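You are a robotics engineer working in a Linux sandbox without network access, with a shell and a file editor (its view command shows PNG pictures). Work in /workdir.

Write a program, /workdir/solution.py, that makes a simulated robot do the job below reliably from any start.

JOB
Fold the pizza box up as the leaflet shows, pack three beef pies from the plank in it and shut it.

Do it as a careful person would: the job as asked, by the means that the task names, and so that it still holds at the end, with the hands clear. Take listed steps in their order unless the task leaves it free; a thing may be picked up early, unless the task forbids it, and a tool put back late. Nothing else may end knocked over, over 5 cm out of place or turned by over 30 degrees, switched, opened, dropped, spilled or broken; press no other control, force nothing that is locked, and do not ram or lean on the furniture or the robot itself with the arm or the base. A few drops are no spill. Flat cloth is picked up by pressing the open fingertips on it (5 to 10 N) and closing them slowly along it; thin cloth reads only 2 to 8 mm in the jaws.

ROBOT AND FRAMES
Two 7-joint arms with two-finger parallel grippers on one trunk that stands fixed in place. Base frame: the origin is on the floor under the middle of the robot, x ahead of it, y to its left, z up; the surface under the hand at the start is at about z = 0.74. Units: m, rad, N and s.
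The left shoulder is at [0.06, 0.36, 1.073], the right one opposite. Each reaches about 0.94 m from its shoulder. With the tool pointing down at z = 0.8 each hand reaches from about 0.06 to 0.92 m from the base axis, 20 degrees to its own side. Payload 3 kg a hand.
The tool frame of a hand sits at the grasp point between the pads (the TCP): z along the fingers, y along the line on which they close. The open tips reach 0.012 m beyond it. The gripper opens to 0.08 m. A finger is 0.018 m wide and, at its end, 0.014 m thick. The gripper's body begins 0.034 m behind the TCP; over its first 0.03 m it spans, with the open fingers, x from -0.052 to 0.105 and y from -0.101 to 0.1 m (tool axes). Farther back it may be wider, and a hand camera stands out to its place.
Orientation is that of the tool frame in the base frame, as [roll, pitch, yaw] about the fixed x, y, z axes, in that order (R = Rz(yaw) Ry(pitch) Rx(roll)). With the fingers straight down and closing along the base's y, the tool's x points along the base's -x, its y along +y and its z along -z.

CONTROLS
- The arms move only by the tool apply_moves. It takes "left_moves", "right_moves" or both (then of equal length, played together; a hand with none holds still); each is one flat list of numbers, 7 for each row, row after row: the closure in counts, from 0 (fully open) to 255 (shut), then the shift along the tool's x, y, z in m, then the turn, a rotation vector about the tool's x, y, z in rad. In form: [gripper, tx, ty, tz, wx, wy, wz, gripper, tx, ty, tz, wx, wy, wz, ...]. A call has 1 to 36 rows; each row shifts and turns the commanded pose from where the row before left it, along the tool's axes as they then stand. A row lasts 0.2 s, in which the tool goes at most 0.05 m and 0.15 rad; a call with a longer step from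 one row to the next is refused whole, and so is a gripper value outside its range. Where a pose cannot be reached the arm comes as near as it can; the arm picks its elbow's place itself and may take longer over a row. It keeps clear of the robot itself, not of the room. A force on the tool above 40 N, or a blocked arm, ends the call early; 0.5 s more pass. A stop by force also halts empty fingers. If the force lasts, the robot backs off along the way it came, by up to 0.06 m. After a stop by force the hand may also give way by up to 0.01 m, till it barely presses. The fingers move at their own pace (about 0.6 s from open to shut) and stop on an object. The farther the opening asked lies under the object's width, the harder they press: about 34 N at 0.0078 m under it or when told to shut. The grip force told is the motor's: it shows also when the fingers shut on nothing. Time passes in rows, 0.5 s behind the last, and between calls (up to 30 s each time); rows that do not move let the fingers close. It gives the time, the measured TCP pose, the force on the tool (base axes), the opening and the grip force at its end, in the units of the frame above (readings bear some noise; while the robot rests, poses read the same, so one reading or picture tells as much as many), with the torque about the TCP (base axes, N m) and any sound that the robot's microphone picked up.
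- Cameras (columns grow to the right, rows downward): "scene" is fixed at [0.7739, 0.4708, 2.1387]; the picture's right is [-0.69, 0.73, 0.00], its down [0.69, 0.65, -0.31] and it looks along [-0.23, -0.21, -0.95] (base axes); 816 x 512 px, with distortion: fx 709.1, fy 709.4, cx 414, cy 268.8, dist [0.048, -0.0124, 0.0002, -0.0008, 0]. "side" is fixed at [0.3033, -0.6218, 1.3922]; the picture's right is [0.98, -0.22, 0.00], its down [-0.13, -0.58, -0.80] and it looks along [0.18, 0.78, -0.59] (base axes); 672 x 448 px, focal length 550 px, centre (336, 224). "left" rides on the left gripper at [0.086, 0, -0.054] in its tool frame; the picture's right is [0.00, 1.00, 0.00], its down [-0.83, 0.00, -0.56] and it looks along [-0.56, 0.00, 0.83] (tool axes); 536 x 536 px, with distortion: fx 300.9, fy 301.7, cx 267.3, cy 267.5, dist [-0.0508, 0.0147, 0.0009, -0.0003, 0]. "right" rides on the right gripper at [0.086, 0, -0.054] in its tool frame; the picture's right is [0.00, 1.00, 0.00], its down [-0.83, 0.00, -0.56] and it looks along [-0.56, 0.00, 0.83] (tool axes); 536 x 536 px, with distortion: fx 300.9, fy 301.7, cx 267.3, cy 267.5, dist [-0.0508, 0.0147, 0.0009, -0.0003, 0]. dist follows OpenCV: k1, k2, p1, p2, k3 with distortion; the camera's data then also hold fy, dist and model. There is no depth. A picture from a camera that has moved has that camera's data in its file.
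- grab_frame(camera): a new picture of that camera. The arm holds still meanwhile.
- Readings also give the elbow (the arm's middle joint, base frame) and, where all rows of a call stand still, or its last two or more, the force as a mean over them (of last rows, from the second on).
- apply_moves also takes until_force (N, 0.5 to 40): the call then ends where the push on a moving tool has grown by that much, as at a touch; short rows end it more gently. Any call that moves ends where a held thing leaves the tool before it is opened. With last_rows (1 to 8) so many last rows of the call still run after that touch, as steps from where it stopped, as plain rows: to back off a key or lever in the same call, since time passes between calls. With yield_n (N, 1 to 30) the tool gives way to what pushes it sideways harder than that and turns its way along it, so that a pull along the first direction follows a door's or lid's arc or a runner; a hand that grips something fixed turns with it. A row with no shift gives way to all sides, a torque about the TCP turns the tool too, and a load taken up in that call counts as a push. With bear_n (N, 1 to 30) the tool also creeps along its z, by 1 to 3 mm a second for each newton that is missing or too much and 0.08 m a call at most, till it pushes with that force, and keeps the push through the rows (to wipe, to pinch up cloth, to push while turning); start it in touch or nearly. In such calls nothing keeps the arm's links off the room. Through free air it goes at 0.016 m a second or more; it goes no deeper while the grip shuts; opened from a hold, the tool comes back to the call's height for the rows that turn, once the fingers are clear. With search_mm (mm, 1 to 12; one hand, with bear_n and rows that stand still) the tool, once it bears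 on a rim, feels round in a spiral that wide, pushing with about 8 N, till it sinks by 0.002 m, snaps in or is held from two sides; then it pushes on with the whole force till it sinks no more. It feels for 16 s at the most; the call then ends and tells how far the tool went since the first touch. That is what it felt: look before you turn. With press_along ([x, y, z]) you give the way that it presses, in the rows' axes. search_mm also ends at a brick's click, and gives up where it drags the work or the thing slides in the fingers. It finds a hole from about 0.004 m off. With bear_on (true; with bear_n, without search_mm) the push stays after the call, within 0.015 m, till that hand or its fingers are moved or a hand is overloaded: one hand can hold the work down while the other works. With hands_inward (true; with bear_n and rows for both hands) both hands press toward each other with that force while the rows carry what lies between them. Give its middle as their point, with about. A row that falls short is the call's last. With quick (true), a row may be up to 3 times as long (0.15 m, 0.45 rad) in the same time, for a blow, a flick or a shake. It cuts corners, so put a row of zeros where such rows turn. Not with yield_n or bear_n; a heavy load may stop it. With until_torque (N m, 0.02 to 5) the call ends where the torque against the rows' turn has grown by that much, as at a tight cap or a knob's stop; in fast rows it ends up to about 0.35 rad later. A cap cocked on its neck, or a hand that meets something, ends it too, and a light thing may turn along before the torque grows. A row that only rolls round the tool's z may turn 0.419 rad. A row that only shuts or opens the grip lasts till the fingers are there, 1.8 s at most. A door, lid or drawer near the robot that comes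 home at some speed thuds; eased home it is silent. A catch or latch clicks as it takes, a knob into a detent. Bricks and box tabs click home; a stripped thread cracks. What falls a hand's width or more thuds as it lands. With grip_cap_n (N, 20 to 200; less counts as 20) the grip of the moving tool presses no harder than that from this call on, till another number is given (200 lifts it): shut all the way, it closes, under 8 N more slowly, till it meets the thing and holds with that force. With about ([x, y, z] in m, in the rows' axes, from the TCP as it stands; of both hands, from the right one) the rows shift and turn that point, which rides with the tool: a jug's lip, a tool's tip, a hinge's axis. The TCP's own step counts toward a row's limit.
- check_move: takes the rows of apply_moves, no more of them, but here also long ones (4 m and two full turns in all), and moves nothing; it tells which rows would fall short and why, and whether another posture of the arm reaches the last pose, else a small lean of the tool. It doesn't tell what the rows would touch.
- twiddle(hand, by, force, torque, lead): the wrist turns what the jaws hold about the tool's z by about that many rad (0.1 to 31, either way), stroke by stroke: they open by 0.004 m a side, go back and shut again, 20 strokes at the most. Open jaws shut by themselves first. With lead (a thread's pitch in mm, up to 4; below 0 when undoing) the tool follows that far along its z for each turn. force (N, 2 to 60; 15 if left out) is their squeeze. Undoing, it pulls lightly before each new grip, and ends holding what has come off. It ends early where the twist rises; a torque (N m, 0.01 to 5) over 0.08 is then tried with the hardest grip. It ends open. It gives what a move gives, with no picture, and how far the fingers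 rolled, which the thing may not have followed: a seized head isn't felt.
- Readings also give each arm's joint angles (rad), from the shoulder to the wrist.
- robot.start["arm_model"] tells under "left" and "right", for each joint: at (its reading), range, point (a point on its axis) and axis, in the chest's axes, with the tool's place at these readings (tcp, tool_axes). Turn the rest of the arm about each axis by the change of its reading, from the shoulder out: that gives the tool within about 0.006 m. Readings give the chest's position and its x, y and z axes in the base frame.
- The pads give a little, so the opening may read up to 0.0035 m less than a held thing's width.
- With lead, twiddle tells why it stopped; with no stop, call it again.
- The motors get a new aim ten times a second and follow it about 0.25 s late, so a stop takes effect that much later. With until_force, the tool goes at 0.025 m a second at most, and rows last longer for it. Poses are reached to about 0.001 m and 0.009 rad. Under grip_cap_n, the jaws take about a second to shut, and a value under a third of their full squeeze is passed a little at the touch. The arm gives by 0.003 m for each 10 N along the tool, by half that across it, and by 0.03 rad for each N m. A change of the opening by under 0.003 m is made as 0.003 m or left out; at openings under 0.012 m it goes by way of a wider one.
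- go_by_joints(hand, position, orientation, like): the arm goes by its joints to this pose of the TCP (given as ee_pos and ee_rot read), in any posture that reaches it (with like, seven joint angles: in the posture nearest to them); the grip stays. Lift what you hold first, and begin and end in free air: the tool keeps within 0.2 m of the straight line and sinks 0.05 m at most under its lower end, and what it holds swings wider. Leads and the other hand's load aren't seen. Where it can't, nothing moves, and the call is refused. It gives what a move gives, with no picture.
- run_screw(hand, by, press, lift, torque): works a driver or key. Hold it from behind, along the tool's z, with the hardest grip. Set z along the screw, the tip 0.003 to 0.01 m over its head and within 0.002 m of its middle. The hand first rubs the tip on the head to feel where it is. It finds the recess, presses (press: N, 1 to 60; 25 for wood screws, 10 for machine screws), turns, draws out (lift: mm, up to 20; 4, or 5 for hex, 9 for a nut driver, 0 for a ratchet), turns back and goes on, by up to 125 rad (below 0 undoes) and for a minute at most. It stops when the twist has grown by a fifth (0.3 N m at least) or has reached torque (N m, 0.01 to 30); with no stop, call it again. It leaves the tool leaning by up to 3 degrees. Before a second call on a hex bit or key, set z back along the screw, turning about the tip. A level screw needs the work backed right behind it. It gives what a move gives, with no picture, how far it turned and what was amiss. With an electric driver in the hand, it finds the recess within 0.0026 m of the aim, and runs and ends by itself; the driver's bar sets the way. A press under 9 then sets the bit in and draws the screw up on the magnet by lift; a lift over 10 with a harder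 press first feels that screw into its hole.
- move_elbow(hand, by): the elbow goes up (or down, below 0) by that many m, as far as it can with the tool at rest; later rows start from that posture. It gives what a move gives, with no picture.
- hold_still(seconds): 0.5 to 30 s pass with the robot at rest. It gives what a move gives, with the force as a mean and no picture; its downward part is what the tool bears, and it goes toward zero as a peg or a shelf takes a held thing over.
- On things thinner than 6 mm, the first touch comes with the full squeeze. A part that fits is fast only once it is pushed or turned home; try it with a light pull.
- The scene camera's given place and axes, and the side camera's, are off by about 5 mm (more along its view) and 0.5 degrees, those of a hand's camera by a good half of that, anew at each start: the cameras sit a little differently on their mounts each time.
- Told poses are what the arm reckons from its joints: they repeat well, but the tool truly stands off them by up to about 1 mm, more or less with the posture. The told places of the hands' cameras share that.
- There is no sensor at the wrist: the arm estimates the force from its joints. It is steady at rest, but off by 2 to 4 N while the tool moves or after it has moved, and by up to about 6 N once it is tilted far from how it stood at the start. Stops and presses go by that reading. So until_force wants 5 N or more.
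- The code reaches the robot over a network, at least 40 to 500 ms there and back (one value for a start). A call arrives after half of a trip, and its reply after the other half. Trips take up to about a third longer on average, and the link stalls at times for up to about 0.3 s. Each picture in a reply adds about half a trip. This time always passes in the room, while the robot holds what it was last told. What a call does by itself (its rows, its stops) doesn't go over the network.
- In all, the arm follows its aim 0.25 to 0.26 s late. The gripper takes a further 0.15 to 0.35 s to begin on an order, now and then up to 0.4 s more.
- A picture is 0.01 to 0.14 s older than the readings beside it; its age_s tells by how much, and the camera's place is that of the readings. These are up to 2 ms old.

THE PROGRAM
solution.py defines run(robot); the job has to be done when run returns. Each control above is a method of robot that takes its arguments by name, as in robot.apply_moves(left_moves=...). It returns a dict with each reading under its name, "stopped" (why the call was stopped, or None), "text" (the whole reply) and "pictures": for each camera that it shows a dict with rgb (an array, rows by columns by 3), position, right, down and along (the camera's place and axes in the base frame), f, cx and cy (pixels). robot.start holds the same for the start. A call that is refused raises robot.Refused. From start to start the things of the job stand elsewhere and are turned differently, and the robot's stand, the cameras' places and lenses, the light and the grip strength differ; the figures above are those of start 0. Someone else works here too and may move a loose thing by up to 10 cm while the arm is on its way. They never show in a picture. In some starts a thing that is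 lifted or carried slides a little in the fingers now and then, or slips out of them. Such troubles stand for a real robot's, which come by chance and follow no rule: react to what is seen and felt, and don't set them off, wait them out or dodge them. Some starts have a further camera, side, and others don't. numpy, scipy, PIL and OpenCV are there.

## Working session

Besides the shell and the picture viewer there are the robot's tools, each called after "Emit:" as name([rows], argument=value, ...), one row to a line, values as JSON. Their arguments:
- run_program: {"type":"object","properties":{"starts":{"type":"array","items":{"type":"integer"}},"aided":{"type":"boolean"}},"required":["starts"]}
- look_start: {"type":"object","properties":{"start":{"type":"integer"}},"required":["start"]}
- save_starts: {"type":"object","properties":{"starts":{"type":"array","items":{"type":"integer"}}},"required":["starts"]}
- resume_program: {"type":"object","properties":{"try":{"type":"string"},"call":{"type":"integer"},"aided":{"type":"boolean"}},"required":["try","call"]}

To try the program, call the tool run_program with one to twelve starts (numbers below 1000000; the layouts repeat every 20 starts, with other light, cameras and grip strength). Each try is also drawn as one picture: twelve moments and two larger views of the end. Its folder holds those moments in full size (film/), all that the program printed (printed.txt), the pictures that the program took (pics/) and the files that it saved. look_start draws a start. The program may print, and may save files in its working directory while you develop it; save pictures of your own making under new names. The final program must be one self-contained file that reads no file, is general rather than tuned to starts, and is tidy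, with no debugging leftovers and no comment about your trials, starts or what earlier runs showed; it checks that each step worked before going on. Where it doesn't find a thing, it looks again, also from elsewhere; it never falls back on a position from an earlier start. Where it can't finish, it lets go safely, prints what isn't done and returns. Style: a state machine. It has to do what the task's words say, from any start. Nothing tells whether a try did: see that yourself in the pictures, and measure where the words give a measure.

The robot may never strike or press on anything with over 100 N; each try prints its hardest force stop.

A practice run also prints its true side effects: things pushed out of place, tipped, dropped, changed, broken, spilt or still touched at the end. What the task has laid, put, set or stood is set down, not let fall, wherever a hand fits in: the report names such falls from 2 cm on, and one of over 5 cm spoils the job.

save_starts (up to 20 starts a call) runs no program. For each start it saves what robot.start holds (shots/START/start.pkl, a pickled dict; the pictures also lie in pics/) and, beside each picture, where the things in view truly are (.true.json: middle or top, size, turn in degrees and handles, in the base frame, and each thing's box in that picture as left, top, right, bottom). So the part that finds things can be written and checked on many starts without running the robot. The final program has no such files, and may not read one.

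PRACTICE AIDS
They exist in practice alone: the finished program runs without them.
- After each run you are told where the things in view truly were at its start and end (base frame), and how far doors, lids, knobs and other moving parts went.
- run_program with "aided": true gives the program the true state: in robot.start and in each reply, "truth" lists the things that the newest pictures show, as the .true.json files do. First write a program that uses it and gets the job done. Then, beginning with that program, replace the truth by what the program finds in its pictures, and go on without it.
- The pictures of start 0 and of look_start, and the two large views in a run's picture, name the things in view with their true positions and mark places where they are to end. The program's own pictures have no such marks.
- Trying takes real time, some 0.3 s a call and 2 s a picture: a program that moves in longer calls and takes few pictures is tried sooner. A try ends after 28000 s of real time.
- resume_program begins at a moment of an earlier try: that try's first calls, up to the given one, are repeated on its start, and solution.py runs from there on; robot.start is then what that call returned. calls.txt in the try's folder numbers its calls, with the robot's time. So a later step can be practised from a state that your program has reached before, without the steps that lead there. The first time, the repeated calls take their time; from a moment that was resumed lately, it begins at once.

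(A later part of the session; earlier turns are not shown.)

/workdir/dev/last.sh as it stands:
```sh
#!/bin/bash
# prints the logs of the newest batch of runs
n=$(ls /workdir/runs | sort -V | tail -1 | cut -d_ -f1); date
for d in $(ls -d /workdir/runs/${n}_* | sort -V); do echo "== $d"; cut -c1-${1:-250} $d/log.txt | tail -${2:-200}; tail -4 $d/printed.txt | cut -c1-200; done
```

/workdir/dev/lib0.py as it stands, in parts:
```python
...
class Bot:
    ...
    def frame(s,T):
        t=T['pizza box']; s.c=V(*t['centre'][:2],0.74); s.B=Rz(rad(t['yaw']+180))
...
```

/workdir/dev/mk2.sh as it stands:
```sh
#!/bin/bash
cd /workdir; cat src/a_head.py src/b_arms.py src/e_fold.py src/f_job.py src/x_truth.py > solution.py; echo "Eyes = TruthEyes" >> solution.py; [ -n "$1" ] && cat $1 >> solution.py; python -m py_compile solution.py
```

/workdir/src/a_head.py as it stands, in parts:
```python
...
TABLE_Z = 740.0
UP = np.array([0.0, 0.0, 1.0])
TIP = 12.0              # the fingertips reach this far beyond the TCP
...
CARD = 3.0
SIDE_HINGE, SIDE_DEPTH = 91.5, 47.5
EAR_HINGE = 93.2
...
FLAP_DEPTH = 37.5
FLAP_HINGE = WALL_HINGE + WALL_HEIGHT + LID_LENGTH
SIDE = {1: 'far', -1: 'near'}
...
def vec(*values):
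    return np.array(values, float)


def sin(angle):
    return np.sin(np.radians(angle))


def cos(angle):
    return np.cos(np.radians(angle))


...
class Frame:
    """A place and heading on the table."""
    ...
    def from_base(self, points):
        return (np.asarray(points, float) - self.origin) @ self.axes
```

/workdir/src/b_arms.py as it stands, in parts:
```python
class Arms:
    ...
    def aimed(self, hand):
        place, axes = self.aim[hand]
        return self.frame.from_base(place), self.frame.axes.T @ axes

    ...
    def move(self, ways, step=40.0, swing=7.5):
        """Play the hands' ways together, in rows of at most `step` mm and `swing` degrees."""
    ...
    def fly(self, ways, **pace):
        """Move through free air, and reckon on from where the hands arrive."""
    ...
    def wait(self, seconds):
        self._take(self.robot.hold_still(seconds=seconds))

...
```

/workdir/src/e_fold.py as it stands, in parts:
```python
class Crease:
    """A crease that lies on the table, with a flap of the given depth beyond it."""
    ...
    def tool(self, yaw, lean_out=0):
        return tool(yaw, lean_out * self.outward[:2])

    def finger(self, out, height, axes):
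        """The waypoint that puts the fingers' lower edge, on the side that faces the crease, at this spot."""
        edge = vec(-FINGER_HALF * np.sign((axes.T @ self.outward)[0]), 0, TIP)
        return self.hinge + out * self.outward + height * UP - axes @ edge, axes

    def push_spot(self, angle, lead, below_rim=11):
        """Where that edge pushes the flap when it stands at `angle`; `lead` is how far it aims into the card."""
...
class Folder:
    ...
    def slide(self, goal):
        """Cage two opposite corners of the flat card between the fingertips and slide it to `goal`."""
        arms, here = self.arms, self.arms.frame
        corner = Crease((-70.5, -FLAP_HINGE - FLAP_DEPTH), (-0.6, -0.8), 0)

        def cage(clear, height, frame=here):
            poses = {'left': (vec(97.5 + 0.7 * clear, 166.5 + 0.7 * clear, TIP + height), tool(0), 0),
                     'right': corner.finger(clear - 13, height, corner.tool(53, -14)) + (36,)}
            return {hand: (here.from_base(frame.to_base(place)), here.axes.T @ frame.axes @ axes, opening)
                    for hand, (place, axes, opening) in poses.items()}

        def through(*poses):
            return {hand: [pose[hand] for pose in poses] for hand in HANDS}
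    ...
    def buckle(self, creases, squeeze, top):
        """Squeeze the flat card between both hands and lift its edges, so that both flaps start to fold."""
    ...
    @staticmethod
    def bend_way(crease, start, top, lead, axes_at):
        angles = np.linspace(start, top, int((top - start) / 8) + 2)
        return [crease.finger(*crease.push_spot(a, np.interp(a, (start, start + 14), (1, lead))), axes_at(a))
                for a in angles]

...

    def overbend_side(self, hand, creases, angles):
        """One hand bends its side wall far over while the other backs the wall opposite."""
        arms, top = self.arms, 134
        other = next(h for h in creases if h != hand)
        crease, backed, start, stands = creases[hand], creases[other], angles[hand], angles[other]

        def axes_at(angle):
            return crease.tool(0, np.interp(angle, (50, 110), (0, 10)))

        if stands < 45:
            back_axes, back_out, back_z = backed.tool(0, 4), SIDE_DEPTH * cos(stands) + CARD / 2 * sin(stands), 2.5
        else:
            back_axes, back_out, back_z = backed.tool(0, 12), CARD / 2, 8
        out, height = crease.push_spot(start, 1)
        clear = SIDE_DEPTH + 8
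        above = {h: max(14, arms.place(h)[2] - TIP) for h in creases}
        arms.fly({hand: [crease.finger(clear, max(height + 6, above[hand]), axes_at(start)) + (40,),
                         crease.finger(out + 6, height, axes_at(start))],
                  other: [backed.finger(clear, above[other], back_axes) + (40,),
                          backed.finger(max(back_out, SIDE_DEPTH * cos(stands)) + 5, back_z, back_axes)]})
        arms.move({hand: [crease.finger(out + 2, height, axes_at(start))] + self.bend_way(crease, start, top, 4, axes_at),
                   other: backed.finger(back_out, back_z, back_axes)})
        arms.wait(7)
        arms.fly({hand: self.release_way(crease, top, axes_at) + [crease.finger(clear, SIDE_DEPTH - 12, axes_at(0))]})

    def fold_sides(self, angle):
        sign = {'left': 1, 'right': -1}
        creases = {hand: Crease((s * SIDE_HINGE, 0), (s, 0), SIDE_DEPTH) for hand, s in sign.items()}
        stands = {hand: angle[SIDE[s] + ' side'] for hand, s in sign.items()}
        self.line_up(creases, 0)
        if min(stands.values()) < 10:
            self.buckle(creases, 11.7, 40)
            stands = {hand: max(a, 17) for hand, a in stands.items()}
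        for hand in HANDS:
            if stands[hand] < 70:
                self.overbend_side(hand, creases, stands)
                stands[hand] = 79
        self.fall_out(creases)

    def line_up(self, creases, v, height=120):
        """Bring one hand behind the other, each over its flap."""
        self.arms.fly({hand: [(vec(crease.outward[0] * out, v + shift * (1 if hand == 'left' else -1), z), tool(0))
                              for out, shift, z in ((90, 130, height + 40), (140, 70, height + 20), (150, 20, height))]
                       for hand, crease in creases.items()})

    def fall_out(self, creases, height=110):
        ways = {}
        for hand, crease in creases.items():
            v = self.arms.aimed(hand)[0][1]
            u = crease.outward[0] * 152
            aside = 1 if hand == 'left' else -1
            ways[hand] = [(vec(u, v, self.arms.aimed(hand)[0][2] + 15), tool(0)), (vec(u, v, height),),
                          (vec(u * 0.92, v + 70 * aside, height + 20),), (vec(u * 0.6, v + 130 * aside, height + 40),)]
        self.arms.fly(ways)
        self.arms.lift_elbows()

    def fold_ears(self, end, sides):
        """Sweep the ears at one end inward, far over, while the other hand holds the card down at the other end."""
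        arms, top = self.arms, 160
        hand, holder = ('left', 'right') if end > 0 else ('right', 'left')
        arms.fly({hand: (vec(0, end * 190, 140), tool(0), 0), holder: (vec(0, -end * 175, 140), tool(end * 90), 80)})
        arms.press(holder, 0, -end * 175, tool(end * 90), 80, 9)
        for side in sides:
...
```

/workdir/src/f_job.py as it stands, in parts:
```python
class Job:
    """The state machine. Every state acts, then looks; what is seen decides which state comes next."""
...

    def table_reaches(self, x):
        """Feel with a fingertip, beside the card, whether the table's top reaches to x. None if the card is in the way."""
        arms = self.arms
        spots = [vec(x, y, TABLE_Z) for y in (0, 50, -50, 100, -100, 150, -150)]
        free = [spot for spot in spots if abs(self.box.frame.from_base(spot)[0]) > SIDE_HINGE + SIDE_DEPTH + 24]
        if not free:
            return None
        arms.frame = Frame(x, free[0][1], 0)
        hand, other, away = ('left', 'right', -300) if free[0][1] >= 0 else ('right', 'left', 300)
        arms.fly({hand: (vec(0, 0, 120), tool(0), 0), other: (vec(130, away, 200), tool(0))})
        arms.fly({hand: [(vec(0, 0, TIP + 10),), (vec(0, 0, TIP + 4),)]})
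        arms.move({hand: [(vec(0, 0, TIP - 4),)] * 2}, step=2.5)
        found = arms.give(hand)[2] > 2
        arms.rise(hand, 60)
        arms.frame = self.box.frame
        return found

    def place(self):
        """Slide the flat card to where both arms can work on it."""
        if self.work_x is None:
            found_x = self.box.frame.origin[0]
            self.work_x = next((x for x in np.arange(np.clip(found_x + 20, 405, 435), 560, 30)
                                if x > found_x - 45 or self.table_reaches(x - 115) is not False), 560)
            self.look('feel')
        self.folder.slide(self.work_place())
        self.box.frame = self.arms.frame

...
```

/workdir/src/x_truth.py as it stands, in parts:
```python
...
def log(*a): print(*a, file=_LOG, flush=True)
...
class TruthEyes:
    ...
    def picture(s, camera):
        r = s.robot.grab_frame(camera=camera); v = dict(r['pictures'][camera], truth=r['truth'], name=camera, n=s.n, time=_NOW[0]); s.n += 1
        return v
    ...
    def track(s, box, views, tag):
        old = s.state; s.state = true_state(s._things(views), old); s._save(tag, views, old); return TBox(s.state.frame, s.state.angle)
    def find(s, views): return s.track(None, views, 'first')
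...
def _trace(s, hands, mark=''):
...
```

```bash
cd /workdir && cut -c1-200 runs/053_start15/trace.txt | sed -n 7,60p;  cut -c1-200 runs/053_start11/trace.txt | sed -n 5,18p
```

```text
24 slide/place l[104 174 16] e[-0.5 0.2 -0.1] F[2 0 0] w0 r[-72 -367 18] e[0 0.6 0.5] F[-0 0 1] w36 elb 20 23 
25 slide/place l[105 173 12] e[0.3 -0.2 -0.2] F[2 2 0] w0 r[-72 -367 14] e[-0.2 0.5 -0.1] F[-0 -0 -0] w36 elb 19 25 
27 slide/place l[97 168 14] e[-0 1.1 0 ] F[3 4 0] w0 r[-66 -360 15] e[-0 -0.6 -0 ] F[-1 -3 1] w36 elb 18 24 
28 slide/place l[100 155 14] e[0.3 0.4 0.5] F[2 4 -1] w0 r[-69 -371 16] e[-0.6 -0.7 0.1] F[-0 -3 -1] w36 elb 18 25 
29 slide/place l[108 120 13] e[0.4 0.4 -0.6] F[1 7 -0] w0 r[-75 -401 15] e[-0.3 -0.6 -0.1] F[-1 -2 1] w36 elb 20 31 
31 slide/place l[114 85 13] e[0.1 0.9 -0.5] F[3 5 -0] w0 r[-82 -431 16] e[-0 -0.4 0.5] F[-2 -1 0] w36 elb 23 35 
33 slide/place l[121 50 14] e[-0.5 0.8 0.3] F[3 6 1] w0 r[-88 -461 16] e[-0.3 -0.6 0.2] F[-1 -3 1] w36 elb 24 42 
34 slide/place l[122 46 14] e[-0.3 0.7 0.2] F[3 6 1] w0 r[-90 -464 15] e[-0.9 -0.4 -0 ] F[-2 -2 1] w36 elb 23 42 
36 slide/place l[130 52 65] e[0.4 0.2 0.7] F[2 1 1] w0 r[-96 -472 66] e[-0.6 -0.3 -0.4] F[-0 -1 -0] w36 elb 22 -2 
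38 view_from_above/look l[-31 79 230] e[-0.6 -0.7 0.3] F[0 2 -1] w80 r[-29 -249 231] e[0.7 1.1 0.6] F[-0 -1 -0] w80 elb -24 -51 
41 line_up/fold_sides l[151 20 120] e[0.6 0.4 -0.2] F[1 1 0] w80 r[-151 -21 119] e[-0.8 -0.6 -0.9] F[-0 -1 -0] w80 elb 34 3 
43 buckle/fold_sides l[153 0 16] e[0 0.1 0.1] F[1 1 -0] w40 r[-152 -0 17] e[0.7 -0.2 0.9] F[-0 0 1] w40 elb 26 -20 
45 buckle/fold_sides l[147 1 17] e[5.6 1.1 1.4] F[12 1 -1] w40 r[-147 -0 15] e[-5 -0 -2.2] F[-14 1 -1] w40 elb 24 -18 
48 buckle/fold_sides l[154 -0 24] e[-0.4 -0.4 -0.7] F[1 1 1] w40 r[-155 0 25] e[-0.1 0.4 -0.1] F[0 1 0] w40 elb 25 -15 fS=14 nS=14
50 overbend_side/fold_sides l[152 -0 18] e[0.3 -0.3 0.1] F[2 1 -0] w40 r[-153 0 14] e[-0.6 0.4 -0.2] F[-0 0 1] w40 elb 40 26 
54 overbend_side/fold_sides l[78 0 38] e[2.7 0.4 1.7] F[9 2 0] w40 r[-149 -0 14] e[-1.8 -0.1 0.3] F[-8 -1 0] w40 elb 62 25 fS=135
63 overbend_side/fold_sides l[155 -0 47] e[-1.4 -0.1 -0.2] F[1 2 0] w40 elb 40 27 fS=79
65 overbend_side/fold_sides r[-151 0 18] e[-0.1 0.3 0.2] F[-1 -1 1] w40 l[118 0 18] e[0.6 0.5 0 ] F[2 2 -0] w40 elb 63 4 
69 overbend_side/fold_sides r[-83 -0 35] e[-7.7 -0.2 -0.9] F[-24 -1 1] w40 l[115 2 23] e[10.3 1.9 5 ] F[23 2 0] w40 elb 63 45 nS=76 fS=137 fBe=-3 fFe=-2
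79 overbend_side/fold_sides r[-155 -0 47] e[0.7 -0.3 -0.1] F[-0 -0 -0] w40 elb 65 5 fS=88 nS=40
81 fall_out/fold_sides l[91 130 150] e[0.1 -0.5 -0.1] F[2 1 -1] w40 r[-92 -131 150] e[-1.2 -0.2 0.1] F[-1 0 -0] w40 elb 16 -21 fS=83
83 view_from_above/look l[-30 81 230] e[-0.2 0.6 0.5] F[1 1 1] w80 r[-29 -250 230] e[0.6 -0.4 -0.1] F[-0 -1 -1] w80 elb -25 -80 
87 line_up/fold_sides l[150 19 119] e[0.5 -0.9 -0.9] F[0 2 0] w80 r[-150 -19 120] e[-0.3 1 0.3] F[0 -0 -1] w80 elb 39 2 
88 overbend_side/fold_sides r[-143 -0 34] e[-0.1 -0.1 0.3] F[-1 -1 0] w40 l[113 0 19] e[-0.4 0.5 0.8] F[2 2 1] w40 elb 64 -13 
92 overbend_side/fold_sides r[-83 -0 35] e[-8.1 -0.1 -1.1] F[-23 -1 2] w40 l[115 1 22] e[10.6 1.4 4.6] F[21 2 2] w40 elb 62 29 nS=78 fS=137
102 overbend_side/fold_sides r[-156 -0 47] e[0.4 -0.5 -0.3] F[1 -1 -1] w40 elb 65 -11 fS=83 nS=41
104 fall_out/fold_sides l[92 130 150] e[1 -0.2 -0.4] F[1 1 1] w40 r[-92 -131 151] e[-0.5 -0.2 0.6] F[-1 0 0] w40 elb 16 -2 
106 view_from_above/look l[-30 80 230] e[0 0.4 -0.2] F[2 1 -0] w80 r[-30 -250 229] e[0.4 0.3 -0.7] F[-1 1 -0] w80 elb -25 -50 
108 line_up/fold_sides l[150 19 120] e[-0.3 -1 0 ] F[1 1 -1] w80 r[-150 -20 120] e[-0.1 -0.1 0.3] F[-0 0 -0] w80 elb 35 4 
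110 overbend_side/fold_sides r[-143 1 34] e[-0.3 0.5 0.4] F[-2 -0 -0] w40 l[113 -0 18] e[-0.4 -0.2 0.5] F[1 1 -1] w40 elb 65 -17 
113 overbend_side/fold_sides r[-82 -0 36] e[-6.9 -0.3 -0.1] F[-22 -1 1] w40 l[114 2 22] e[9.9 2.1 4.4] F[21 1 2] w40 elb 63 27 nS=95 fS=137
123 overbend_side/fold_sides r[-155 -1 48] e[0.8 -0.5 0.2] F[-0 -0 0] w40 elb 66 -12 fS=93 nS=60
126 fall_out/fold_sides l[92 131 150] e[0.7 1.2 0.1] F[-0 0 -1] w40 r[-92 -131 149] e[-0.9 -0.3 -0.8] F[-1 0 -1] w40 elb 15 -1 fS=83
127 view_from_above/look l[-30 80 230] e[-0.4 0.4 0 ] F[0 2 -1] w80 r[-29 -250 230] e[1.5 0 0.1] F[-1 0 -1] w80 elb -25 -43 
129 rise/<lambda> l[-29 81 244] e[0.3 -0.2 -0.3] F[-1 2 -0] w80 elb -28 -43 
130 rise/<lambda> r[-30 -249 244] e[-1 -0.2 -0.1] F[-0 -0 -0] w80 elb -28 -48 
18 view_from_above/look l[-30 80 229] e[0.1 -0.4 -1 ] F[0 1 1] w80 r[-30 -251 230] e[0.1 -0.6 -0.3] F[-0 -1 1] w80 elb 8 0 
21 table_reaches/place l[0 1 120] e[0.1 0.7 0.5] F[3 -0 -1] w0 r[130 -300 200] e[0.5 0.5 -0.4] F[-1 0 0] w80 elb 9 -10 
22 table_reaches/place l[0 -0 17] e[0 -0.2 0.7] F[2 -0 0] w0 elb 18 -10 
24 table_reaches/place l[0 0 7] e[0.2 0 -0.9] F[1 0 0] w0 elb 18 -10 
25 rise/table_reaches l[0 0 58] e[0.4 0.2 -1.7] F[2 1 -0] w0 elb 17 -10 
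29 view_from_above/look l[-29 80 231] e[0.6 -0.1 1.5] F[0 2 -1] w80 r[-30 -251 231] e[-0.3 -0.6 0.7] F[-0 -0 1] w80 elb 4 1 
STOP 31 slide/place l[85 160 128] e[0 0 0] F[-1 2 -0] w0 r[-72 -368 114] e[0 0 0] F[-0 -1 1] w36 elb 0 -3 
32 rise/<lambda> l[85 160 150] e[0.1 -0.1 0.5] F[1 1 -1] w0 elb 0 -3 
33 rise/<lambda> r[-72 -368 150] e[0.1 -0 -0.3] F[0 -0 1] w36 elb 0 1 
36 view_from_above/look l[-30 80 231] e[-0.3 0.4 0.6] F[-1 -0 -1] w80 r[-31 -249 230] e[-0.8 0.8 0.5] F[0 -1 1] w80 elb 4 0 
STOP 38 slide/place l[86 160 128] e[0 0 0] F[1 1 -3] w0 r[-71 -369 114] e[0 0 0] F[-0 -0 1] w36 elb 0 -2 
39 rise/<lambda> l[85 160 151] e[-0.1 0 0.7] F[2 1 -0] w0 elb -0 -3 
40 rise/<lambda> r[-72 -369 150] e[-0.5 0.2 0.2] F[0 -0 1] w36 elb 0 2 
43 view_from_above/look l[-30 80 230] e[-0.4 -0.4 -0.4] F[3 2 0] w80 r[-29 -249 230] e[0.7 0.9 -0.2] F[1 -1 0] w80 elb 2 1 
```

```bash
cd /workdir && grep -n "^def " dev/lib*.py | cut -c1-120; grep -n -A28 "^def overbend\|^def flap_point" dev/lib1.py dev/lib2.py | cut -c1-230 | head -70
```

```text
dev/lib0.py:4:def V(*a): return np.array(a, float)
dev/lib0.py:5:def unit(v): v=np.asarray(v,float); return v/np.linalg.norm(v)
dev/lib0.py:6:def rotv(v): return Rot.from_rotvec(np.asarray(v,float)).as_matrix()
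dev/lib0.py:7:def Rz(a): return rotv([0,0,a])
dev/lib0.py:8:def Ry(a): return rotv([0,a,0])
dev/lib0.py:9:def Rx(a): return rotv([a,0,0])
dev/lib0.py:13:def log(*a): print(*a,file=_LOG,flush=True)
dev/lib0.py:130:def lift(b,h,H,o,L,key,yaw,kind='pad',top=45,n=15,gap=0.6,tilt=0,z0=None):
dev/lib0.py:153:def push(b,h,H,o,L,key,R,off,g,a0,a1,pen=2.5):
dev/lib0.py:169:def lift2(b,h,H,o,L,key,R,top=40,n=8,gap=0.9,z0=None,g=255):
dev/lib0.py:194:def variant(robot):
dev/lib0.py:197:def over(b,h,H,o,L,key,R,off,g,a0,a1,wait=0,r=36):
dev/lib1.py:4:def V(*a): return np.array(a, float)
dev/lib1.py:5:def rotv(v): return Rot.from_rotvec(np.asarray(v,float)).as_matrix()
dev/lib1.py:7:def sin(a): return np.sin(rad(a))
dev/lib1.py:8:def cos(a): return np.cos(rad(a))
dev/lib1.py:9:def Rz(a): return rotv([0,0,rad(a)])
dev/lib1.py:12:def log(*a): print(*a,file=_LOG,flush=True)
dev/lib1.py:14:def ori(yaw,lean=(0,0)):
dev/lib1.py:125:def variant(robot):
dev/lib2.py:3:def flap_point(L,a,pen=1.0,low=11):
dev/lib2.py:8:def squeeze(b,hu,L,v,P=26,top=40,gap=0.8,w=40,lean=6):
dev/lib2.py:31:def overbend(b,h,hu,L,v,a0,ab,a1,wait=7,w=40):
dev/lib2.py:43:def pair(b,hu,L,v,keys,a1,P=25):
dev/lib2.py:48:def press(b,h,u,v,R,w=60,deep=8,z0=3,z=110):
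dev/lib2.py:52:def unpress(b,h,z=110):
dev/lib2.py:54:def sweep(b,h,su,sv,top=160,wait=4,z=16):
dev/lib2.py:66:def edge_lift(b,h,R,H,L,sv,top=55,d=6,gap=0.8,w=20):
dev/lib2.py:75:def sides(b):
dev/lib2.py:78:def ears(b):
dev/lib3.py:1:def raise_front(b,r=86):
dev/lib3.py:12:def chain(al,ta,io,s):
dev/lib3.py:16:def press_ears(b,h='right'):
dev/lib3.py:23:def roll_over(b,w=25,s=30):
dev/lib3.py:30:def close_roll(b):
dev/lib4.py:1:def slide(b,dv):
dev/lib4.py:4:def lift_edge(b,h,H,o,yaw,L,top=48,d=6,gap=0.8,w=20,lean=4):
dev/lib4.py:13:def bend(b,h,H,o,yaw,L,a0,top,wait,lean=0,parts=3):
dev/lib4.py:24:def wings(b,v=-240,hu=87.1,L=38,a1=95,lean=8):
dev/lib4.py:34:def flap(b,top=168):
dev/lib4.py:40:def lidpt(al,la,r,d=0):
dev/lib4.py:44:def raise_lid(b,top=48,fa=98):
dev/lib4.py:55:def push_lid(b,a0,a1=110,lean=20):
dev/lib4.py:70:def pies(b,ws=(53,53,53)):
dev/lib4.py:84:def shut(b,al0,la0,w0,r=150,d=24,lean=14,end=77,x1=83,drag=60):
dev/lib4.py:100:def press_lid(b):
dev/lib2.py:3:def flap_point(L,a,pen=1.0,low=11):
dev/lib2.py-4-    "where a finger's lower edge pushes a flap that stands at a degrees: (out from the hinge, height)"
dev/lib2.py-5-    s,c=sin(a),cos(a); r=L-low
dev/lib2.py-6-    if a<90: return L*c+1.5*s-pen, max(2.0,1.5+L*s-1.5*c-np.interp(a,[20,60],[8,low]))
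dev/lib2.py-7-    return r*c+(1.5-pen)*s, 1.5+r*s-(1.5-pen)*c
dev/lib2.py-8-def squeeze(b,hu,L,v,P=26,top=40,gap=0.8,w=40,lean=6):
dev/lib2.py-9-    R={h:ori(0,(-lean*SIDE[h],0)) for h in SIDE}; bias={h:V(0,0,0) for h in SIDE}
dev/lib2.py-10-    off={h:V(9*SIDE[h],0,12) for h in SIDE}
dev/lib2.py-11-    T=lambda h,x,z: V(SIDE[h]*(hu+x),v,z)-R[h]@off[h]
dev/lib2.py-12-    both=lambda f,**kw: b.move(**{h:[(T(h,x,z)-bias[h],R[h],w) for x,z in f(h)] for h in SIDE},**kw)
dev/lib2.py-13-    def show(tag):
dev/lib2.py-14-        log(tag,'t=%.0f'%b.last['time'],*['%s x%.1f z%.1f F%s'%(h[0],SIDE[h]*b.at(h,off[h])[0]-hu-L,b.at(h,off[h])[2],b.F(h).round(0)) for h in SIDE],b.angles(),b.T().get('pizza box',{}).get('centre'))
dev/lib2.py-15-    b.free(**{h:[(T(h,L+8,100)+V(0,SIDE[h]*60,0),R[h],w),(T(h,L+8,70),),(T(h,L+5,6),),(T(h,L+5,3),)] for h in SIDE})
dev/lib2.py-16-    both(lambda h:[(L+5,2.5),(L+5,2.5)])
dev/lib2.py-17-    for h in SIDE: bias[h]=b.at(h)-T(h,L+5,2.5)
dev/lib2.py-18-    both(lambda h:[(L+4,gap),(L+4,gap)]); show('down'); f0=(b.F(FAR)-b.F(NEAR))[0]/2
dev/lib2.py-19-    both(lambda h:[(L+1,gap),(L-1,gap),(L-3,gap+0.2-0.5*SIDE[h]),(L-4,gap+1.5-SIDE[h]),(L-5,gap+3-SIDE[h])]); show('lifted')
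dev/lib2.py-20-    e={h:b.at(h)-T(h,L-5,gap+3-SIDE[h]) for h in SIDE}; f=(b.F(FAR)-b.F(NEAR))[0]/2-f0
dev/lib2.py-21-    def path(h,steps):
dev/lib2.py-22-        out=[]
dev/lib2.py-23-        for a,k in steps:
dev/lib2.py-24-            g=k*P/12; dx=SIDE[h]*e[h][0]; L1=L-5+dx
dev/lib2.py-25-            out.append(((L1-g*dx)*cos(a),gap+(L1-g*dx)*sin(a)-g*e[h][2]))
dev/lib2.py-26-        return out
dev/lib2.py-27-    both(lambda h:path(h,((5,.75),(7,.9),(10,1),(10,1),(13,1),(13,1)))); show('13')
dev/lib2.py-28-    both(lambda h:path(h,((17,1),(21,.95),(21,.95)))); show('21')
dev/lib2.py-29-    both(lambda h:path(h,((26,.85),(33,.75),(top,.65)))); show('top')
dev/lib2.py-30-    both(lambda h:[(L*cos(top),L*sin(top)),(L*cos(25)+3,L*sin(25)),(L+8,12),(L+8,12)]); show('rest')
dev/lib2.py:31:def overbend(b,h,hu,L,v,a0,ab,a1,wait=7,w=40):
dev/lib2.py-32-    "h pushes its flap over; the other hand backs the opposite flap, which stands at ab"
dev/lib2.py-33-    o=NEAR if h==FAR else FAR; R=ori(0)
dev/lib2.py-34-    T=lambda h,x,z,R=R: V(SIDE[h]*(hu+x),v,z)-R@V(9*SIDE[h],0,12)
dev/lib2.py-35-    if ab<45: Rb=R; xb,zb=L*cos(ab)+1.5*sin(ab),2.5
dev/lib2.py-36-    else: Rb=ori(0,(12*SIDE[o],0)); xb,zb=1.5,8
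dev/lib2.py-37-    x,z=flap_point(L,a0)
dev/lib2.py-38-    b.free(**{h:[(T(h,L+8,max(z+6,b.at(h)[2]-12)),R,w),(T(h,x+6,z),)],o:[(T(o,L+8,max(14,b.at(o)[2]-12),Rb),Rb,w),(T(o,xb+5,zb,Rb),)]})
dev/lib2.py-39-    A=list(np.arange(a0,a1,8))+[a1]
dev/lib2.py-40-    b.move(**{h:[(T(h,x+2,z),)]+[(T(h,*flap_point(L,a,np.interp(a,[a0,a0+14,90],[1,4,4]))),) for a in A],o:[(T(o,xb,zb,Rb),)]})
dev/lib2.py-41-    b.last=b.r.hold_still(seconds=wait); b.brief(h,'  over')
dev/lib2.py-42-    b.fly(h,[(T(h,*flap_point(L,a,-3)),) for a in np.arange(a1,50,-15)]+[(T(h,L+8,L-12),)]); b.brief(h,'  rest')
dev/lib2.py-43-def pair(b,hu,L,v,keys,a1,P=25):
dev/lib2.py-44-    squeeze(b,hu,L,v,P); b.locate('side')
dev/lib2.py-45-    overbend(b,FAR,hu,L,v,b.known[keys[0]],b.known[keys[1]],a1); b.locate('side')
dev/lib2.py-46-    overbend(b,NEAR,hu,L,v,b.known[keys[1]],b.known[keys[0]],a1)
dev/lib2.py-47-    b.free(**{h:[(V(SIDE[h]*(hu+L+15),v,50),ori(0)),(V(SIDE[h]*(hu+L+15),v,110),)] for h in SIDE}); b.locate('side')
dev/lib2.py-48-def press(b,h,u,v,R,w=60,deep=8,z0=3,z=110):
dev/lib2.py-49-    zc=z0+max((R@V(x,y,12))[2]*-1 for x in(-9,9) for y in(-w/2-14,w/2+14))
dev/lib2.py-50-    b.fly(h,[(V(u,v,z),R,w),(V(u,v,zc+6),),(V(u,v,zc+1),)])
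dev/lib2.py-51-    b.go(h,[(V(u,v,zc-deep),)],step=2.5); b.brief(h,'press')
dev/lib2.py-52-def unpress(b,h,z=110):
dev/lib2.py-53-    p,_=b.aim(h); b.fly(h,[(p+Z*6,),(p+Z*14,),(V(*p[:2],z),)])
dev/lib2.py-54-def sweep(b,h,su,sv,top=160,wait=4,z=16):
dev/lib2.py-55-    R=ori(0,(6*su,0)); E=V(su*93,sv*93.2,z)-R@V(0,0,12)
dev/lib2.py-56-    def P(e,pen=0):
dev/lib2.py-57-        d=V(-su*sin(e),sv*cos(e),0); n=V(su*cos(e),sv*sin(e),0)
dev/lib2.py-58-        r=np.interp(e,[0,20,45,70,90,115,150],[56,58,54,48,46,46,44])
dev/lib2.py-59-        return E+r*d+n*(1.5+9*abs(n[0])+16*abs(n[1])-pen)
```

```bash
cd /workdir && python - <<'E'
s=open('src/e_fold.py').read()
a=s.index("    def overbend_side(self"); b=s.index("    def line_up(self")
s=s[:a]+'''    def fold_sides(self, angle):
        """Stand both side walls up together, then bend each far over while the other hand backs the crease opposite."""
        arms, top, sign = self.arms, 134, {'left': 1, 'right': -1}
        creases = {hand: Crease((s * SIDE_HINGE, 0), (s, 0), SIDE_DEPTH) for hand, s in sign.items()}
        stands = {hand: min(75, angle[SIDE[s] + ' side']) for hand, s in sign.items()}
        self.line_up(creases, 0)
        if min(stands.values()) < 10:
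            self.buckle(creases, 11.7, 40)
            stands = {hand: max(a, 14) for hand, a in stands.items()}

        def lean(hand):
            return lambda a: creases[hand].tool(0, np.interp(a, (50, 85), (0, 10)))

        def before(hand, a):
            return creases[hand].finger(SIDE_DEPTH + 7, creases[hand].push_spot(a, 0)[1], lean(hand)(a)) + (40,)

        def backing(hand):
            return [creases[hand].finger(out, height, creases[hand].tool(0, 12)) for out, height in ((3, 28), (2, 16), (1.5, 7))]

        def overbend(hand, start):
            arms.move({hand: self.bend_way(creases[hand], start, top, 4, lean(hand))})
            arms.wait(7)
            arms.move({hand: self.bend_way(creases[hand], 85, top, 0, lean(hand))[::-1]})

        arms.fly({hand: before(hand, a) for hand, a in stands.items()})
        arms.move({hand: self.bend_way(creases[hand], a, 85, 4, lean(hand), 11) for hand, a in stands.items()})
        arms.move({'right': backing('right')})
        overbend('left', 88)
        arms.move({'left': backing('left')})
        start = max(42, stands['right'])
        arms.fly({'right': [creases['right'].finger(out, 8, lean('right')(85)) for out in (12, 28, 45)] + [before('right', start)]})
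        overbend('right', start)
        arms.fly({hand: [crease.finger(out, arms.aimed(hand)[0][2] - TIP, crease.tool(0, 10)) for out in (12, 25, 45)]
                  for hand, crease in creases.items()})
        self.fall_out(creases)

'''+s[b:]
s=s.replace('''    def bend_way(crease, start, top, lead, axes_at):
        angles = np.linspace(start, top, int((top - start) / 8) + 2)
        return [crease.finger(*crease.push_spot(a, np.interp(a, (start, start + 14), (1, lead))), axes_at(a))
                for a in angles]''','''    def bend_way(crease, start, top, lead, axes_at, count=None):
        angles = np.linspace(start, top, count or int((top - start) / 8) + 2)
        return [crease.finger(*crease.push_spot(a, np.interp(a, (start, start + 14), (min(1, lead), lead))), axes_at(a))
                for a in angles]''')
s=s.replace('''        corner = Crease((-70.5, -FLAP_HINGE - FLAP_DEPTH), (-0.6, -0.8), 0)
''','''        side, yaw = (1, 53) if here.heading > -12 else (-1, 127)
        corner = Crease((-70.5 * side, -FLAP_HINGE - FLAP_DEPTH), (-0.6 * side, -0.8), 0)
''')
s=s.replace("(vec(97.5 + 0.7 * clear, 166.5","(vec(side * (97.5 + 0.7 * clear), 166.5").replace("corner.tool(53, -14)","corner.tool(yaw, -14)")
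open('src/e_fold.py','w').write(s)
s=open('src/f_job.py').read()
a=s.index("    def table_reaches"); b=s.index("        arms.frame = Frame(x, free")
s=s[:a]+'''    def table_reaches(self, x):
        """Feel with a fingertip, beside the card, whether the table's top reaches to x."""
        arms = self.arms
        spots = [vec(x, y, TABLE_Z) for y in (0, 50, -50, 100, -100, 150, -150, -200, -250, -300)]
        free = [spot for spot, (u, v, _) in zip(spots, self.box.frame.from_base(spots)) if abs(u) > 165 or not -390 < v < 225]
        if not free:
            return True
'''+s[b:]
s=s.replace("or self.table_reaches(x - 115) is not False), 560)","or self.table_reaches(x - 115)), 560)")
open('src/f_job.py','w').write(s)
E
dev/mk2.sh
```

```text
(no output)
```

Emit:
run_program(starts=[15,11], aided=true)

```text
start 15: the program ran to its end; ended at 190 s after 98 calls; force stops 1, the hardest at 40 N; side effects: none; picture: runs/054_start15/film.png
truly, at the start (base frame, m): pizza box middle [0.387, 0.09, 0.741], turned -175.0 degrees; beef pie middle [0.513, 0.53, 0.766], turned -144.0 degrees; pizza box inside top [0.388, 0.088, 0.743], turned -175.0 degrees; beef pie middle [0.378, 0.388, 0.766], turned 136.0 degrees; beef pie middle [0.436, 0.467, 0.766], turned 176.0 degrees; plank middle [0.441, 0.463, 0.746], turned -44.0 degrees; pizza box left side middle [0.503, 0.101, 0.741], turned to 0.0 degrees (shut 90.0, open 0.0); pizza box left back ear middle [0.513, -0.019, 0.741], turned to 0.0 degrees (shut 90.0, open 0.0); pizza box left front ear middle [0.491, 0.222, 0.741], turned to -0.0 degrees (shut 90.0, open 0.0); pizza box back wall middle [0.398, -0.03, 0.741], turned to -0.0 degrees (shut 90.0, open 0.0); pizza box front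 wall middle [0.376, 0.21, 0.741], turned to -0.0 degrees (shut 90.0, open 0.0); pizza box wall top middle [0.374, 0.238, 0.741], turned to -0.0 degrees (shut 90.0, open 0.0); pizza box inner wall middle [0.371, 0.264, 0.741], turned to 0.0 degrees (shut 90.0, open 0.0); box leaflet middle [0.692, -0.086, 0.873], turned -95.0 degrees; pizza box right side middle [0.272, 0.079, 0.741], turned to 0.0 degrees (shut 90.0, open 0.0); pizza box left lid wing middle [0.515, -0.139, 0.741], turned to 0.0 degrees (shut 90.0, open 0.0)
truly, at the end (base frame, m): pizza box middle [0.415, -0.005, 0.742], turned 178.0 degrees; beef pie middle [0.513, 0.53, 0.766], turned -144.0 degrees; pizza box inside top [0.415, -0.007, 0.743], turned 178.0 degrees; beef pie middle [0.378, 0.388, 0.766], turned 136.0 degrees; beef pie middle [0.436, 0.467, 0.766], turned 176.0 degrees; pizza box right front ear middle [0.32, 0.121, 0.764], turned to -1.3 degrees (shut 90.0, open 0.0); pizza box right side middle [0.316, -0.002, 0.765], turned to 72.8 degrees (shut 90.0, open 0.0); pizza box lid middle [0.406, -0.242, 0.741], turned to 0.0 degrees (shut 90.0, open 0.0); pizza box front wall middle [0.419, 0.115, 0.742], turned to -0.0 degrees (shut 90.0, open 0.0); pizza box wall top middle [0.42, 0.143, 0.742], turned to -0.3 degrees (shut 90.0, open 0.0); pizza box right lid wing middle [0.3, -0.241, 0.742], turned to 0.1 degrees (shut 90.0, open 0.0); pizza box left front ear middle [0.52, 0.113, 0.764], turned to -1.1 degrees (shut 90.0, open 0.0); pizza box inner wall middle [0.421, 0.17, 0.742], turned to 0.3 degrees (shut 90.0, open 0.0); pizza box lid flap middle [0.402, -0.352, 0.741], turned to 0.0 degrees (shut 90.0, open 0.0); pizza box right back ear middle [0.339, -0.095, 0.772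], turned to 91.4 degrees (shut 90.0, open 0.0); pizza box left side middle [0.515, -0.009, 0.764], turned to 69.7 degrees (shut 90.0, open 0.0)
truly, parts that move: pizza box left side turns from 90 (shut) to 0 (open) degrees: 0 at the start, 0 to 135.3 on the way, 69.7 at the end; pizza box left back ear turns from 90 (shut) to 0 (open) degrees: 0 at the start, -1.3 to 157.3 on the way, 94 at the end; pizza box left front ear turns from 90 (shut) to 0 (open) degrees: -0 at the start, -1.3 to 0.8 on the way, -1.1 at the end; pizza box back wall turns from 90 (shut) to 0 (open) degrees: -0 at the start, -0.5 to 0.3 on the way, 0 at the end; pizza box front wall turns from 90 (shut) to 0 (open) degrees: -0 at the start, -0 to 0.2 on the way, -0 at the end; pizza box wall top turns from 90 (shut) to 0 (open) degrees: -0 at the start, -0.4 to -0 on the way, -0.3 at the end; pizza box inner wall turns from 90 (shut) to 0 (open) degrees: 0 at the start, 0 to 0.4 on the way, 0.3 at the end; pizza box right side turns from 90 (shut) to 0 (open) degrees: 0 at the start, 0 to 135.4 on the way, 72.8 at the end
back_ears: stopped in row 11 (right hand): the force on the tool passed its limit at 40 N (the readings are from after the stop); the commanded pose is now the measured one
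Not finished: the step "back_ears" did not succeed, and the steps after it are not done.

start 11: the program ran to its end; ended at 224 s after 116 calls; force stops 0; side effects: none; picture: runs/054_start11/film.png
truly, at the start (base frame, m): pizza box middle [0.67, 0.062, 0.741], turned 142.0 degrees; beef pie middle [0.676, 0.449, 0.766], turned -50.0 degrees; pizza box inside top [0.669, 0.061, 0.743], turned 142.0 degrees; beef pie middle [0.578, 0.461, 0.766], turned -10.0 degrees; beef pie middle [0.774, 0.46, 0.766], turned -90.0 degrees; pizza box back wall middle [0.597, -0.033, 0.741], turned to -0.0 degrees (shut 90.0, open 0.0); pizza box right back ear middle [0.506, 0.038, 0.741], turned to 0.0 degrees (shut 90.0, open 0.0); pizza box left back ear middle [0.688, -0.103, 0.741], turned to 0.0 degrees (shut 90.0, open 0.0); pizza box lid middle [0.526, -0.124, 0.741], turned to 0.0 degrees (shut 90.0, open 0.0); pizza box right side middle [0.579, 0.133, 0.741], turned to 0.0 degrees (shut 90.0, open 0.0); pizza box left side middle [0.762, -0.008, 0.741], turned to 0.0 degrees (shut 90.0, open 0.0); pizza box right lid wing middle [0.44, -0.062, 0.741], turned to 0.0 degrees (shut 90.0, open 0.0); pizza box left lid wing middle [0.608, -0.192, 0.741], turned to 0.0 degrees (shut 90.0, open 0.0); pizza box front wall middle [0.744, 0.158, 0.741], turned to -0.0 degrees (shut 90.0, open 0.0); pizza box right front ear middle [0.654, 0.23, 0.741], turned to -0.0 degrees (shut 90.0, open 0.0); pizza box wall top middle [0.761, 0.18, 0.741], turned to -0.0 degrees (shut 90.0, open 0.0)
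truly, at the end (base frame, m): pizza box middle [0.556, -0.022, 0.742], turned -180.0 degrees; beef pie middle [0.676, 0.449, 0.766], turned -50.0 degrees; pizza box inside top [0.556, -0.024, 0.743], turned -180.0 degrees; beef pie middle [0.578, 0.461, 0.766], turned -10.0 degrees; beef pie middle [0.774, 0.46, 0.766], turned -90.0 degrees; pizza box right front ear middle [0.457, 0.1, 0.764], turned to -1.1 degrees (shut 90.0, open 0.0); pizza box right side middle [0.458, -0.023, 0.765], turned to 73.2 degrees (shut 90.0, open 0.0); pizza box lid middle [0.557, -0.259, 0.741], turned to 0.0 degrees (shut 90.0, open 0.0); pizza box front wall middle [0.556, 0.099, 0.742], turned to -0.0 degrees (shut 90.0, open 0.0); pizza box wall top middle [0.556, 0.126, 0.742], turned to -0.2 degrees (shut 90.0, open 0.0); pizza box right lid wing middle [0.451, -0.262, 0.742], turned to 0.0 degrees (shut 90.0, open 0.0); pizza box left front ear middle [0.656, 0.1, 0.764], turned to -1.1 degrees (shut 90.0, open 0.0); pizza box inner wall middle [0.556, 0.153, 0.742], turned to 0.2 degrees (shut 90.0, open 0.0); pizza box lid flap middle [0.557, -0.37, 0.741], turned to 0.0 degrees (shut 90.0, open 0.0); pizza box right back ear middle [0.484, -0.115, 0.772], turned to 91.6 degrees (shut 90.0, open 0.0); pizza box left side middle [0.656, -0.022, 0.764], turned to 69.3 degrees (shut 90.0, open 0.0)
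truly, parts that move: pizza box back wall turns from 90 (shut) to 0 (open) degrees: -0 at the start, -0.5 to 0.3 on the way, 0 at the end; pizza box right back ear turns from 90 (shut) to 0 (open) degrees: 0 at the start, -2.9 to 158 on the way, 91.6 at the end; pizza box left back ear turns from 90 (shut) to 0 (open) degrees: 0 at the start, -2.4 to 157 on the way, 93.2 at the end; pizza box lid turns from 90 (shut) to 0 (open) degrees: 0 at the start, 0 to 0.4 on the way, 0 at the end; pizza box right side turns from 90 (shut) to 0 (open) degrees: 0 at the start, -0.1 to 136.5 on the way, 73.2 at the end; pizza box left side turns from 90 (shut) to 0 (open) degrees: 0 at the start, 0 to 136.1 on the way, 69.3 at the end; pizza box right lid wing turns from 90 (shut) to 0 (open) degrees: 0 at the start, 0 to 0.1 on the way, 0 at the end; pizza box left lid wing turns from 90 (shut) to 0 (open) degrees: 0 at the start, 0 to 0.7 on the way, 0.7 at the end
Not finished: the step "back_ears" did not succeed, and the steps after it are not done.
```

```bash
cd /workdir && dev/last.sh
```

```text
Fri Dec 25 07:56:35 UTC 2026
== /workdir/runs/054_start11
first         t=3 box 670 62 -37.7 
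calib         t=16 box 670 62 -37.7 
find          t=19 box 670 62 -37.7 
feel          t=52 box 670 62 -37.7 
place         t=79 box 555 -20 0.1 
sides         t=132 box 554 -21 0.1 fS=80 nS=80 nFe=-1
back_ears     t=170 box 555 -21 0.3 fS=72 nS=73 nBe=92
back_ears     t=196 box 556 -21 0.2 
back_ears     t=222 box 556 -22 0.2 
  TROUBLE None
Not finished: the step "back_ears" did not succeed, and the steps after it are not done.
== /workdir/runs/054_start15
first         t=2 box 387 90 5.2 
calib         t=14 box 387 90 5.2 
find          t=17 box 387 90 5.2 
feel          t=20 box 387 90 5.2 
place         t=38 box 408 -20 -0.2 
sides         t=87 box 408 -21 -0.2 fS=80 nS=80 fFe=-1
STOP 113 fold_ears/ears r[-49 -114 30] e[0 0 0] F[-0 -1 0] w10 elb 18 -14 nBe=75 nS=88
    stopped in row 11 (right hand): the force on the tool passed its limit at 40 N (the readings are from after th
  TROUBLE stopped in row 11 (right hand): the force on the tool passed its limit at 40 N (
back_ears     t=121 box 415 -5 -2.0 fS=71 nBe=44
back_ears     t=161 box 415 -5 -2.0 nS=73 nBe=91
back_ears     t=187 box 415 -5 -2.2 
  TROUBLE None
back_ears: stopped in row 11 (right hand): the force on the tool passed its limit at 40 N (the readings are from after the stop); the commanded pose is now the measured one
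Not finished: the step "back_ears" did not succeed, and the steps after it are not done.
```

```bash
cd /workdir && cut -c1-200 runs/054_start15/trace.txt | sed -n 17,48p; grep -n " 11[0-3]\.[0-9] s" runs/054_start15/calls.txt; grep fold_ears runs/054_start11/trace.txt | head -12 | cut -c1-200
```

```text
41 line_up/fold_sides l[150 20 120] e[-0.4 -0.3 -0.4] F[2 2 0] w80 r[-151 -21 120] e[-0.9 -0.5 -0.2] F[-0 -1 -1] w80 elb 36 4 
43 buckle/fold_sides l[153 0 16] e[0.1 0.2 -0.1] F[1 1 0] w40 r[-152 -0 15] e[0.6 -0.4 -0.5] F[0 -0 1] w40 elb 27 -17 
45 buckle/fold_sides l[147 1 17] e[5.5 1 1.8] F[12 1 -1] w40 r[-147 -0 16] e[-5 -0.1 -1.4] F[-13 0 -1] w40 elb 25 -18 
48 buckle/fold_sides l[155 -0 25] e[0.7 -0.4 -0.3] F[1 1 1] w40 r[-154 1 26] e[0.6 0.8 0.7] F[1 -0 1] w40 elb 27 -15 fS=13 nS=14
49 fold_sides/sides l[155 -0 15] e[0.1 -0.2 -0 ] F[1 0 -1] w40 r[-155 1 16] e[-0.1 1.1 0.3] F[1 1 -1] w40 elb 41 7 
52 fold_sides/sides l[106 1 49] e[2.3 0.5 1.2] F[7 2 -1] w40 r[-105 -1 48] e[-1.2 -0.9 -0.2] F[-6 -1 -0] w40 elb 59 50 nS=82 fS=91
53 fold_sides/sides r[-105 -0 17] e[-0.9 -0.4 0.2] F[-5 0 2] w40 elb 59 72 nS=79 fS=88
55 overbend/fold_sides l[78 0 39] e[2.8 0.1 2.9] F[5 2 3] w40 elb 61 72 fS=135
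65 overbend/fold_sides l[108 0 48] e[0.3 0.1 -0.2] F[2 2 1] w40 elb 59 71 nS=64 fS=104
66 fold_sides/sides l[106 0 18] e[2 0.2 1.4] F[6 1 3] w40 elb 63 72 nS=77 fS=94
68 fold_sides/sides r[-156 -1 34] e[-0.5 -0.8 -0.1] F[-2 0 -1] w40 elb 63 -2 fS=80 nS=45
71 overbend/fold_sides r[-76 0 37] e[-0.6 0.4 1.1] F[-6 0 3] w40 elb 63 40 fS=95 nS=135
81 overbend/fold_sides r[-107 0 48] e[1.1 0.2 -0.1] F[-0 0 -0] w40 elb 63 42 fS=81 nS=86
82 fold_sides/sides l[147 0 15] e[0 0.4 -0.4] F[0 2 -2] w40 r[-146 0 46] e[1 0.2 -0.2] F[1 -0 -1] w40 elb 60 46 nS=80
85 fall_out/fold_sides l[92 130 151] e[0.3 0 1.2] F[1 2 -1] w40 r[-93 -130 150] e[-1.3 0.3 0.4] F[-1 -0 -2] w40 elb 17 -19 
87 view_from_above/look l[-30 80 230] e[0.4 -0.4 -0.2] F[1 0 -1] w80 r[-29 -249 230] e[1.3 0.6 0.2] F[-1 0 -1] w80 elb -26 -71 
92 fold_ears/ears r[ 0 -190 139] e[0.2 -0.2 -0.6] F[-1 0 1] w0 l[-0 175 140] e[-0.2 -0.2 -0.5] F[-0 0 -0] w80 elb -3 -7 
93 press/fold_ears l[1 175 18] e[0.6 0.3 0 ] F[0 2 1] w80 elb 18 -7 
95 press/fold_ears l[0 175 15] e[0.2 -0.4 9.1] F[-4 6 25] w80 elb 18 -7 
96 fold_ears/ears r[120 -149 28] e[-0.6 -0.1 -0.2] F[0 -0 0] w0 elb 18 18 
100 fold_ears/ears r[64 -57 29] e[-0.2 0.3 1 ] F[-1 -0 -1] w0 elb 18 10 fBe=157 fS=75
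107 fold_ears/ears r[56 -129 90] e[0.3 -0.5 0.5] F[0 -0 -1] w0 elb 18 9 fBe=91 fS=71
110 fold_ears/ears r[-121 -149 28] e[0 0.1 0.2] F[-1 -1 -1] w0 elb 18 52 
STOP 113 fold_ears/ears r[-49 -114 30] e[0 0 0] F[-0 -1 0] w10 elb 18 -14 nBe=75 nS=88
115 back_out/let_go l[2 176 27] e[1.2 0.5 9.1] F[0 2 -1] w80 r[-121 -150 28] e[0.2 -0.5 0.2] F[-1 -1 -0] w0 elb 19 51 nBe=44 nS=80
117 rise/<lambda> l[2 176 150] e[0.1 -0.1 0.2] F[1 2 -1] w80 elb -6 52 
118 rise/<lambda> r[-121 -148 150] e[-0.3 1.1 -0.1] F[0 1 -1] w0 elb -6 -120 
121 view_from_above/look l[-30 81 229] e[-0.2 0.6 -0.6] F[1 2 -0] w80 r[-30 -250 231] e[0.3 -0.2 0.7] F[-2 1 0] w80 elb -32 -211 
126 fold_ears/ears r[-0 -190 140] e[-0.4 -0 -0.2] F[-1 0 -0] w0 l[0 175 141] e[0 -0.2 0.6] F[0 1 -0] w80 elb -4 -3 
128 press/fold_ears l[0 175 17] e[0.2 -0.3 -0.6] F[1 2 -0] w80 elb 22 -3 
130 press/fold_ears l[0 175 15] e[0.4 -0.4 9 ] F[-4 4 24] w80 elb 23 -3 
131 fold_ears/ears r[121 -150 28] e[-0.1 -0.6 -0.2] F[-0 -0 1] w0 elb 23 10 
60:60 110.0 s apply_moves
61:61 112.8 s apply_moves
135 fold_ears/ears r[-1 -190 140] e[-0.8 0.2 -0.5] F[0 0 1] w0 l[0 175 140] e[0.3 0.4 -0.2] F[4 -0 -0] w80 elb 59 -8 
136 press/fold_ears l[-0 175 18] e[-0.1 -0.1 -0.4] F[1 0 -1] w80 elb 84 -9 
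138 press/fold_ears l[-0 175 15] e[-0.1 -0 9 ] F[-7 5 22] w80 elb 84 -9 
140 fold_ears/ears r[120 -148 28] e[-0.6 1.3 0.3] F[-1 -1 1] w0 elb 84 -25 
144 fold_ears/ears r[65 -57 29] e[-0.2 -0.3 0.9] F[-2 0 2] w0 elb 84 -31 fBe=157 fS=76
151 fold_ears/ears r[56 -129 90] e[0.4 -0.6 0.4] F[-1 -1 1] w0 elb 84 -25 fBe=91 fS=72
153 fold_ears/ears r[-121 -151 26] e[0.1 -1.5 -1.5] F[-2 -0 2] w0 elb 84 -4 
157 fold_ears/ears r[-64 -56 30] e[0.6 1.1 1.6] F[-0 0 2] w0 elb 84 -13 nBe=158 nS=76
164 fold_ears/ears r[-56 -127 91] e[0.1 0.7 0.6] F[-1 0 -0] w0 elb 84 -15 nBe=92 nS=73
165 fold_ears/ears r[ 0 -189 121] e[0.2 0.8 0.6] F[-1 0 2] w0 elb 84 -16 
166 rise/fold_ears l[-0 175 110] e[-0.4 0.4 0.2] F[1 0 -2] w80 elb 70 -16 
173 fold_ears/ears r[ 0 -190 141] e[0.1 0.1 1.4] F[-2 -0 1] w0 l[0 175 140] e[0.5 0.3 -0.1] F[1 -0 -0] w80 elb 65 -13 
```

```bash
cd /workdir && python - <<'E'
s=open('src/x_truth.py').read()
s=s.replace("""        old = s.state; s.state""","""        views = views+[s.picture(c) for c in ('scene', 'side') if c in s.robot.start['pictures']]
        old = s.state; s.state""")
open('src/x_truth.py','w').write(s)
E
cat > dev/x2.py <<'E'
def run(robot):
    job = Job(robot); arms = job.arms; eyes = job.eyes
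    arms.frame = Frame(408, -21, -0.2); arms.aim['left'] = (arms.aim['left'][0]-9*UP, arms.aim['left'][1])
    eyes.picture('right'); eyes.picture('side'); eyes.picture('scene')
    side, end, hand = -1, -1, 'right'
    axes = tool(0, (6 * side, 0))
    hinge = vec(side * 93, end * EAR_HINGE, 16) - axes @ (0, 0, TIP)
    def spot(angle, clear=0):
        along = vec(-side * sin(angle), end * cos(angle), 0)
        normal = vec(side * cos(angle), end * sin(angle), 0)
        radius = np.interp(angle, (0, 20, 45, 70, 90, 115, 150), (56, 58, 54, 48, 46, 46, 44))
        return hinge + radius * along + normal * (CARD / 2 + 9 * abs(normal[0]) + 16 * abs(normal[1]) + clear)
    for a in np.linspace(0, 160, 16):
        try: arms.move({hand: (spot(a),)})
        except Trouble: break
        log('%.0f'%a, _trace(arms, [hand]))
        if 55 < a < 100: eyes.picture('right'); eyes.picture('side')
E
dev/mk2.sh dev/x2.py
```

```text
(no output)
```

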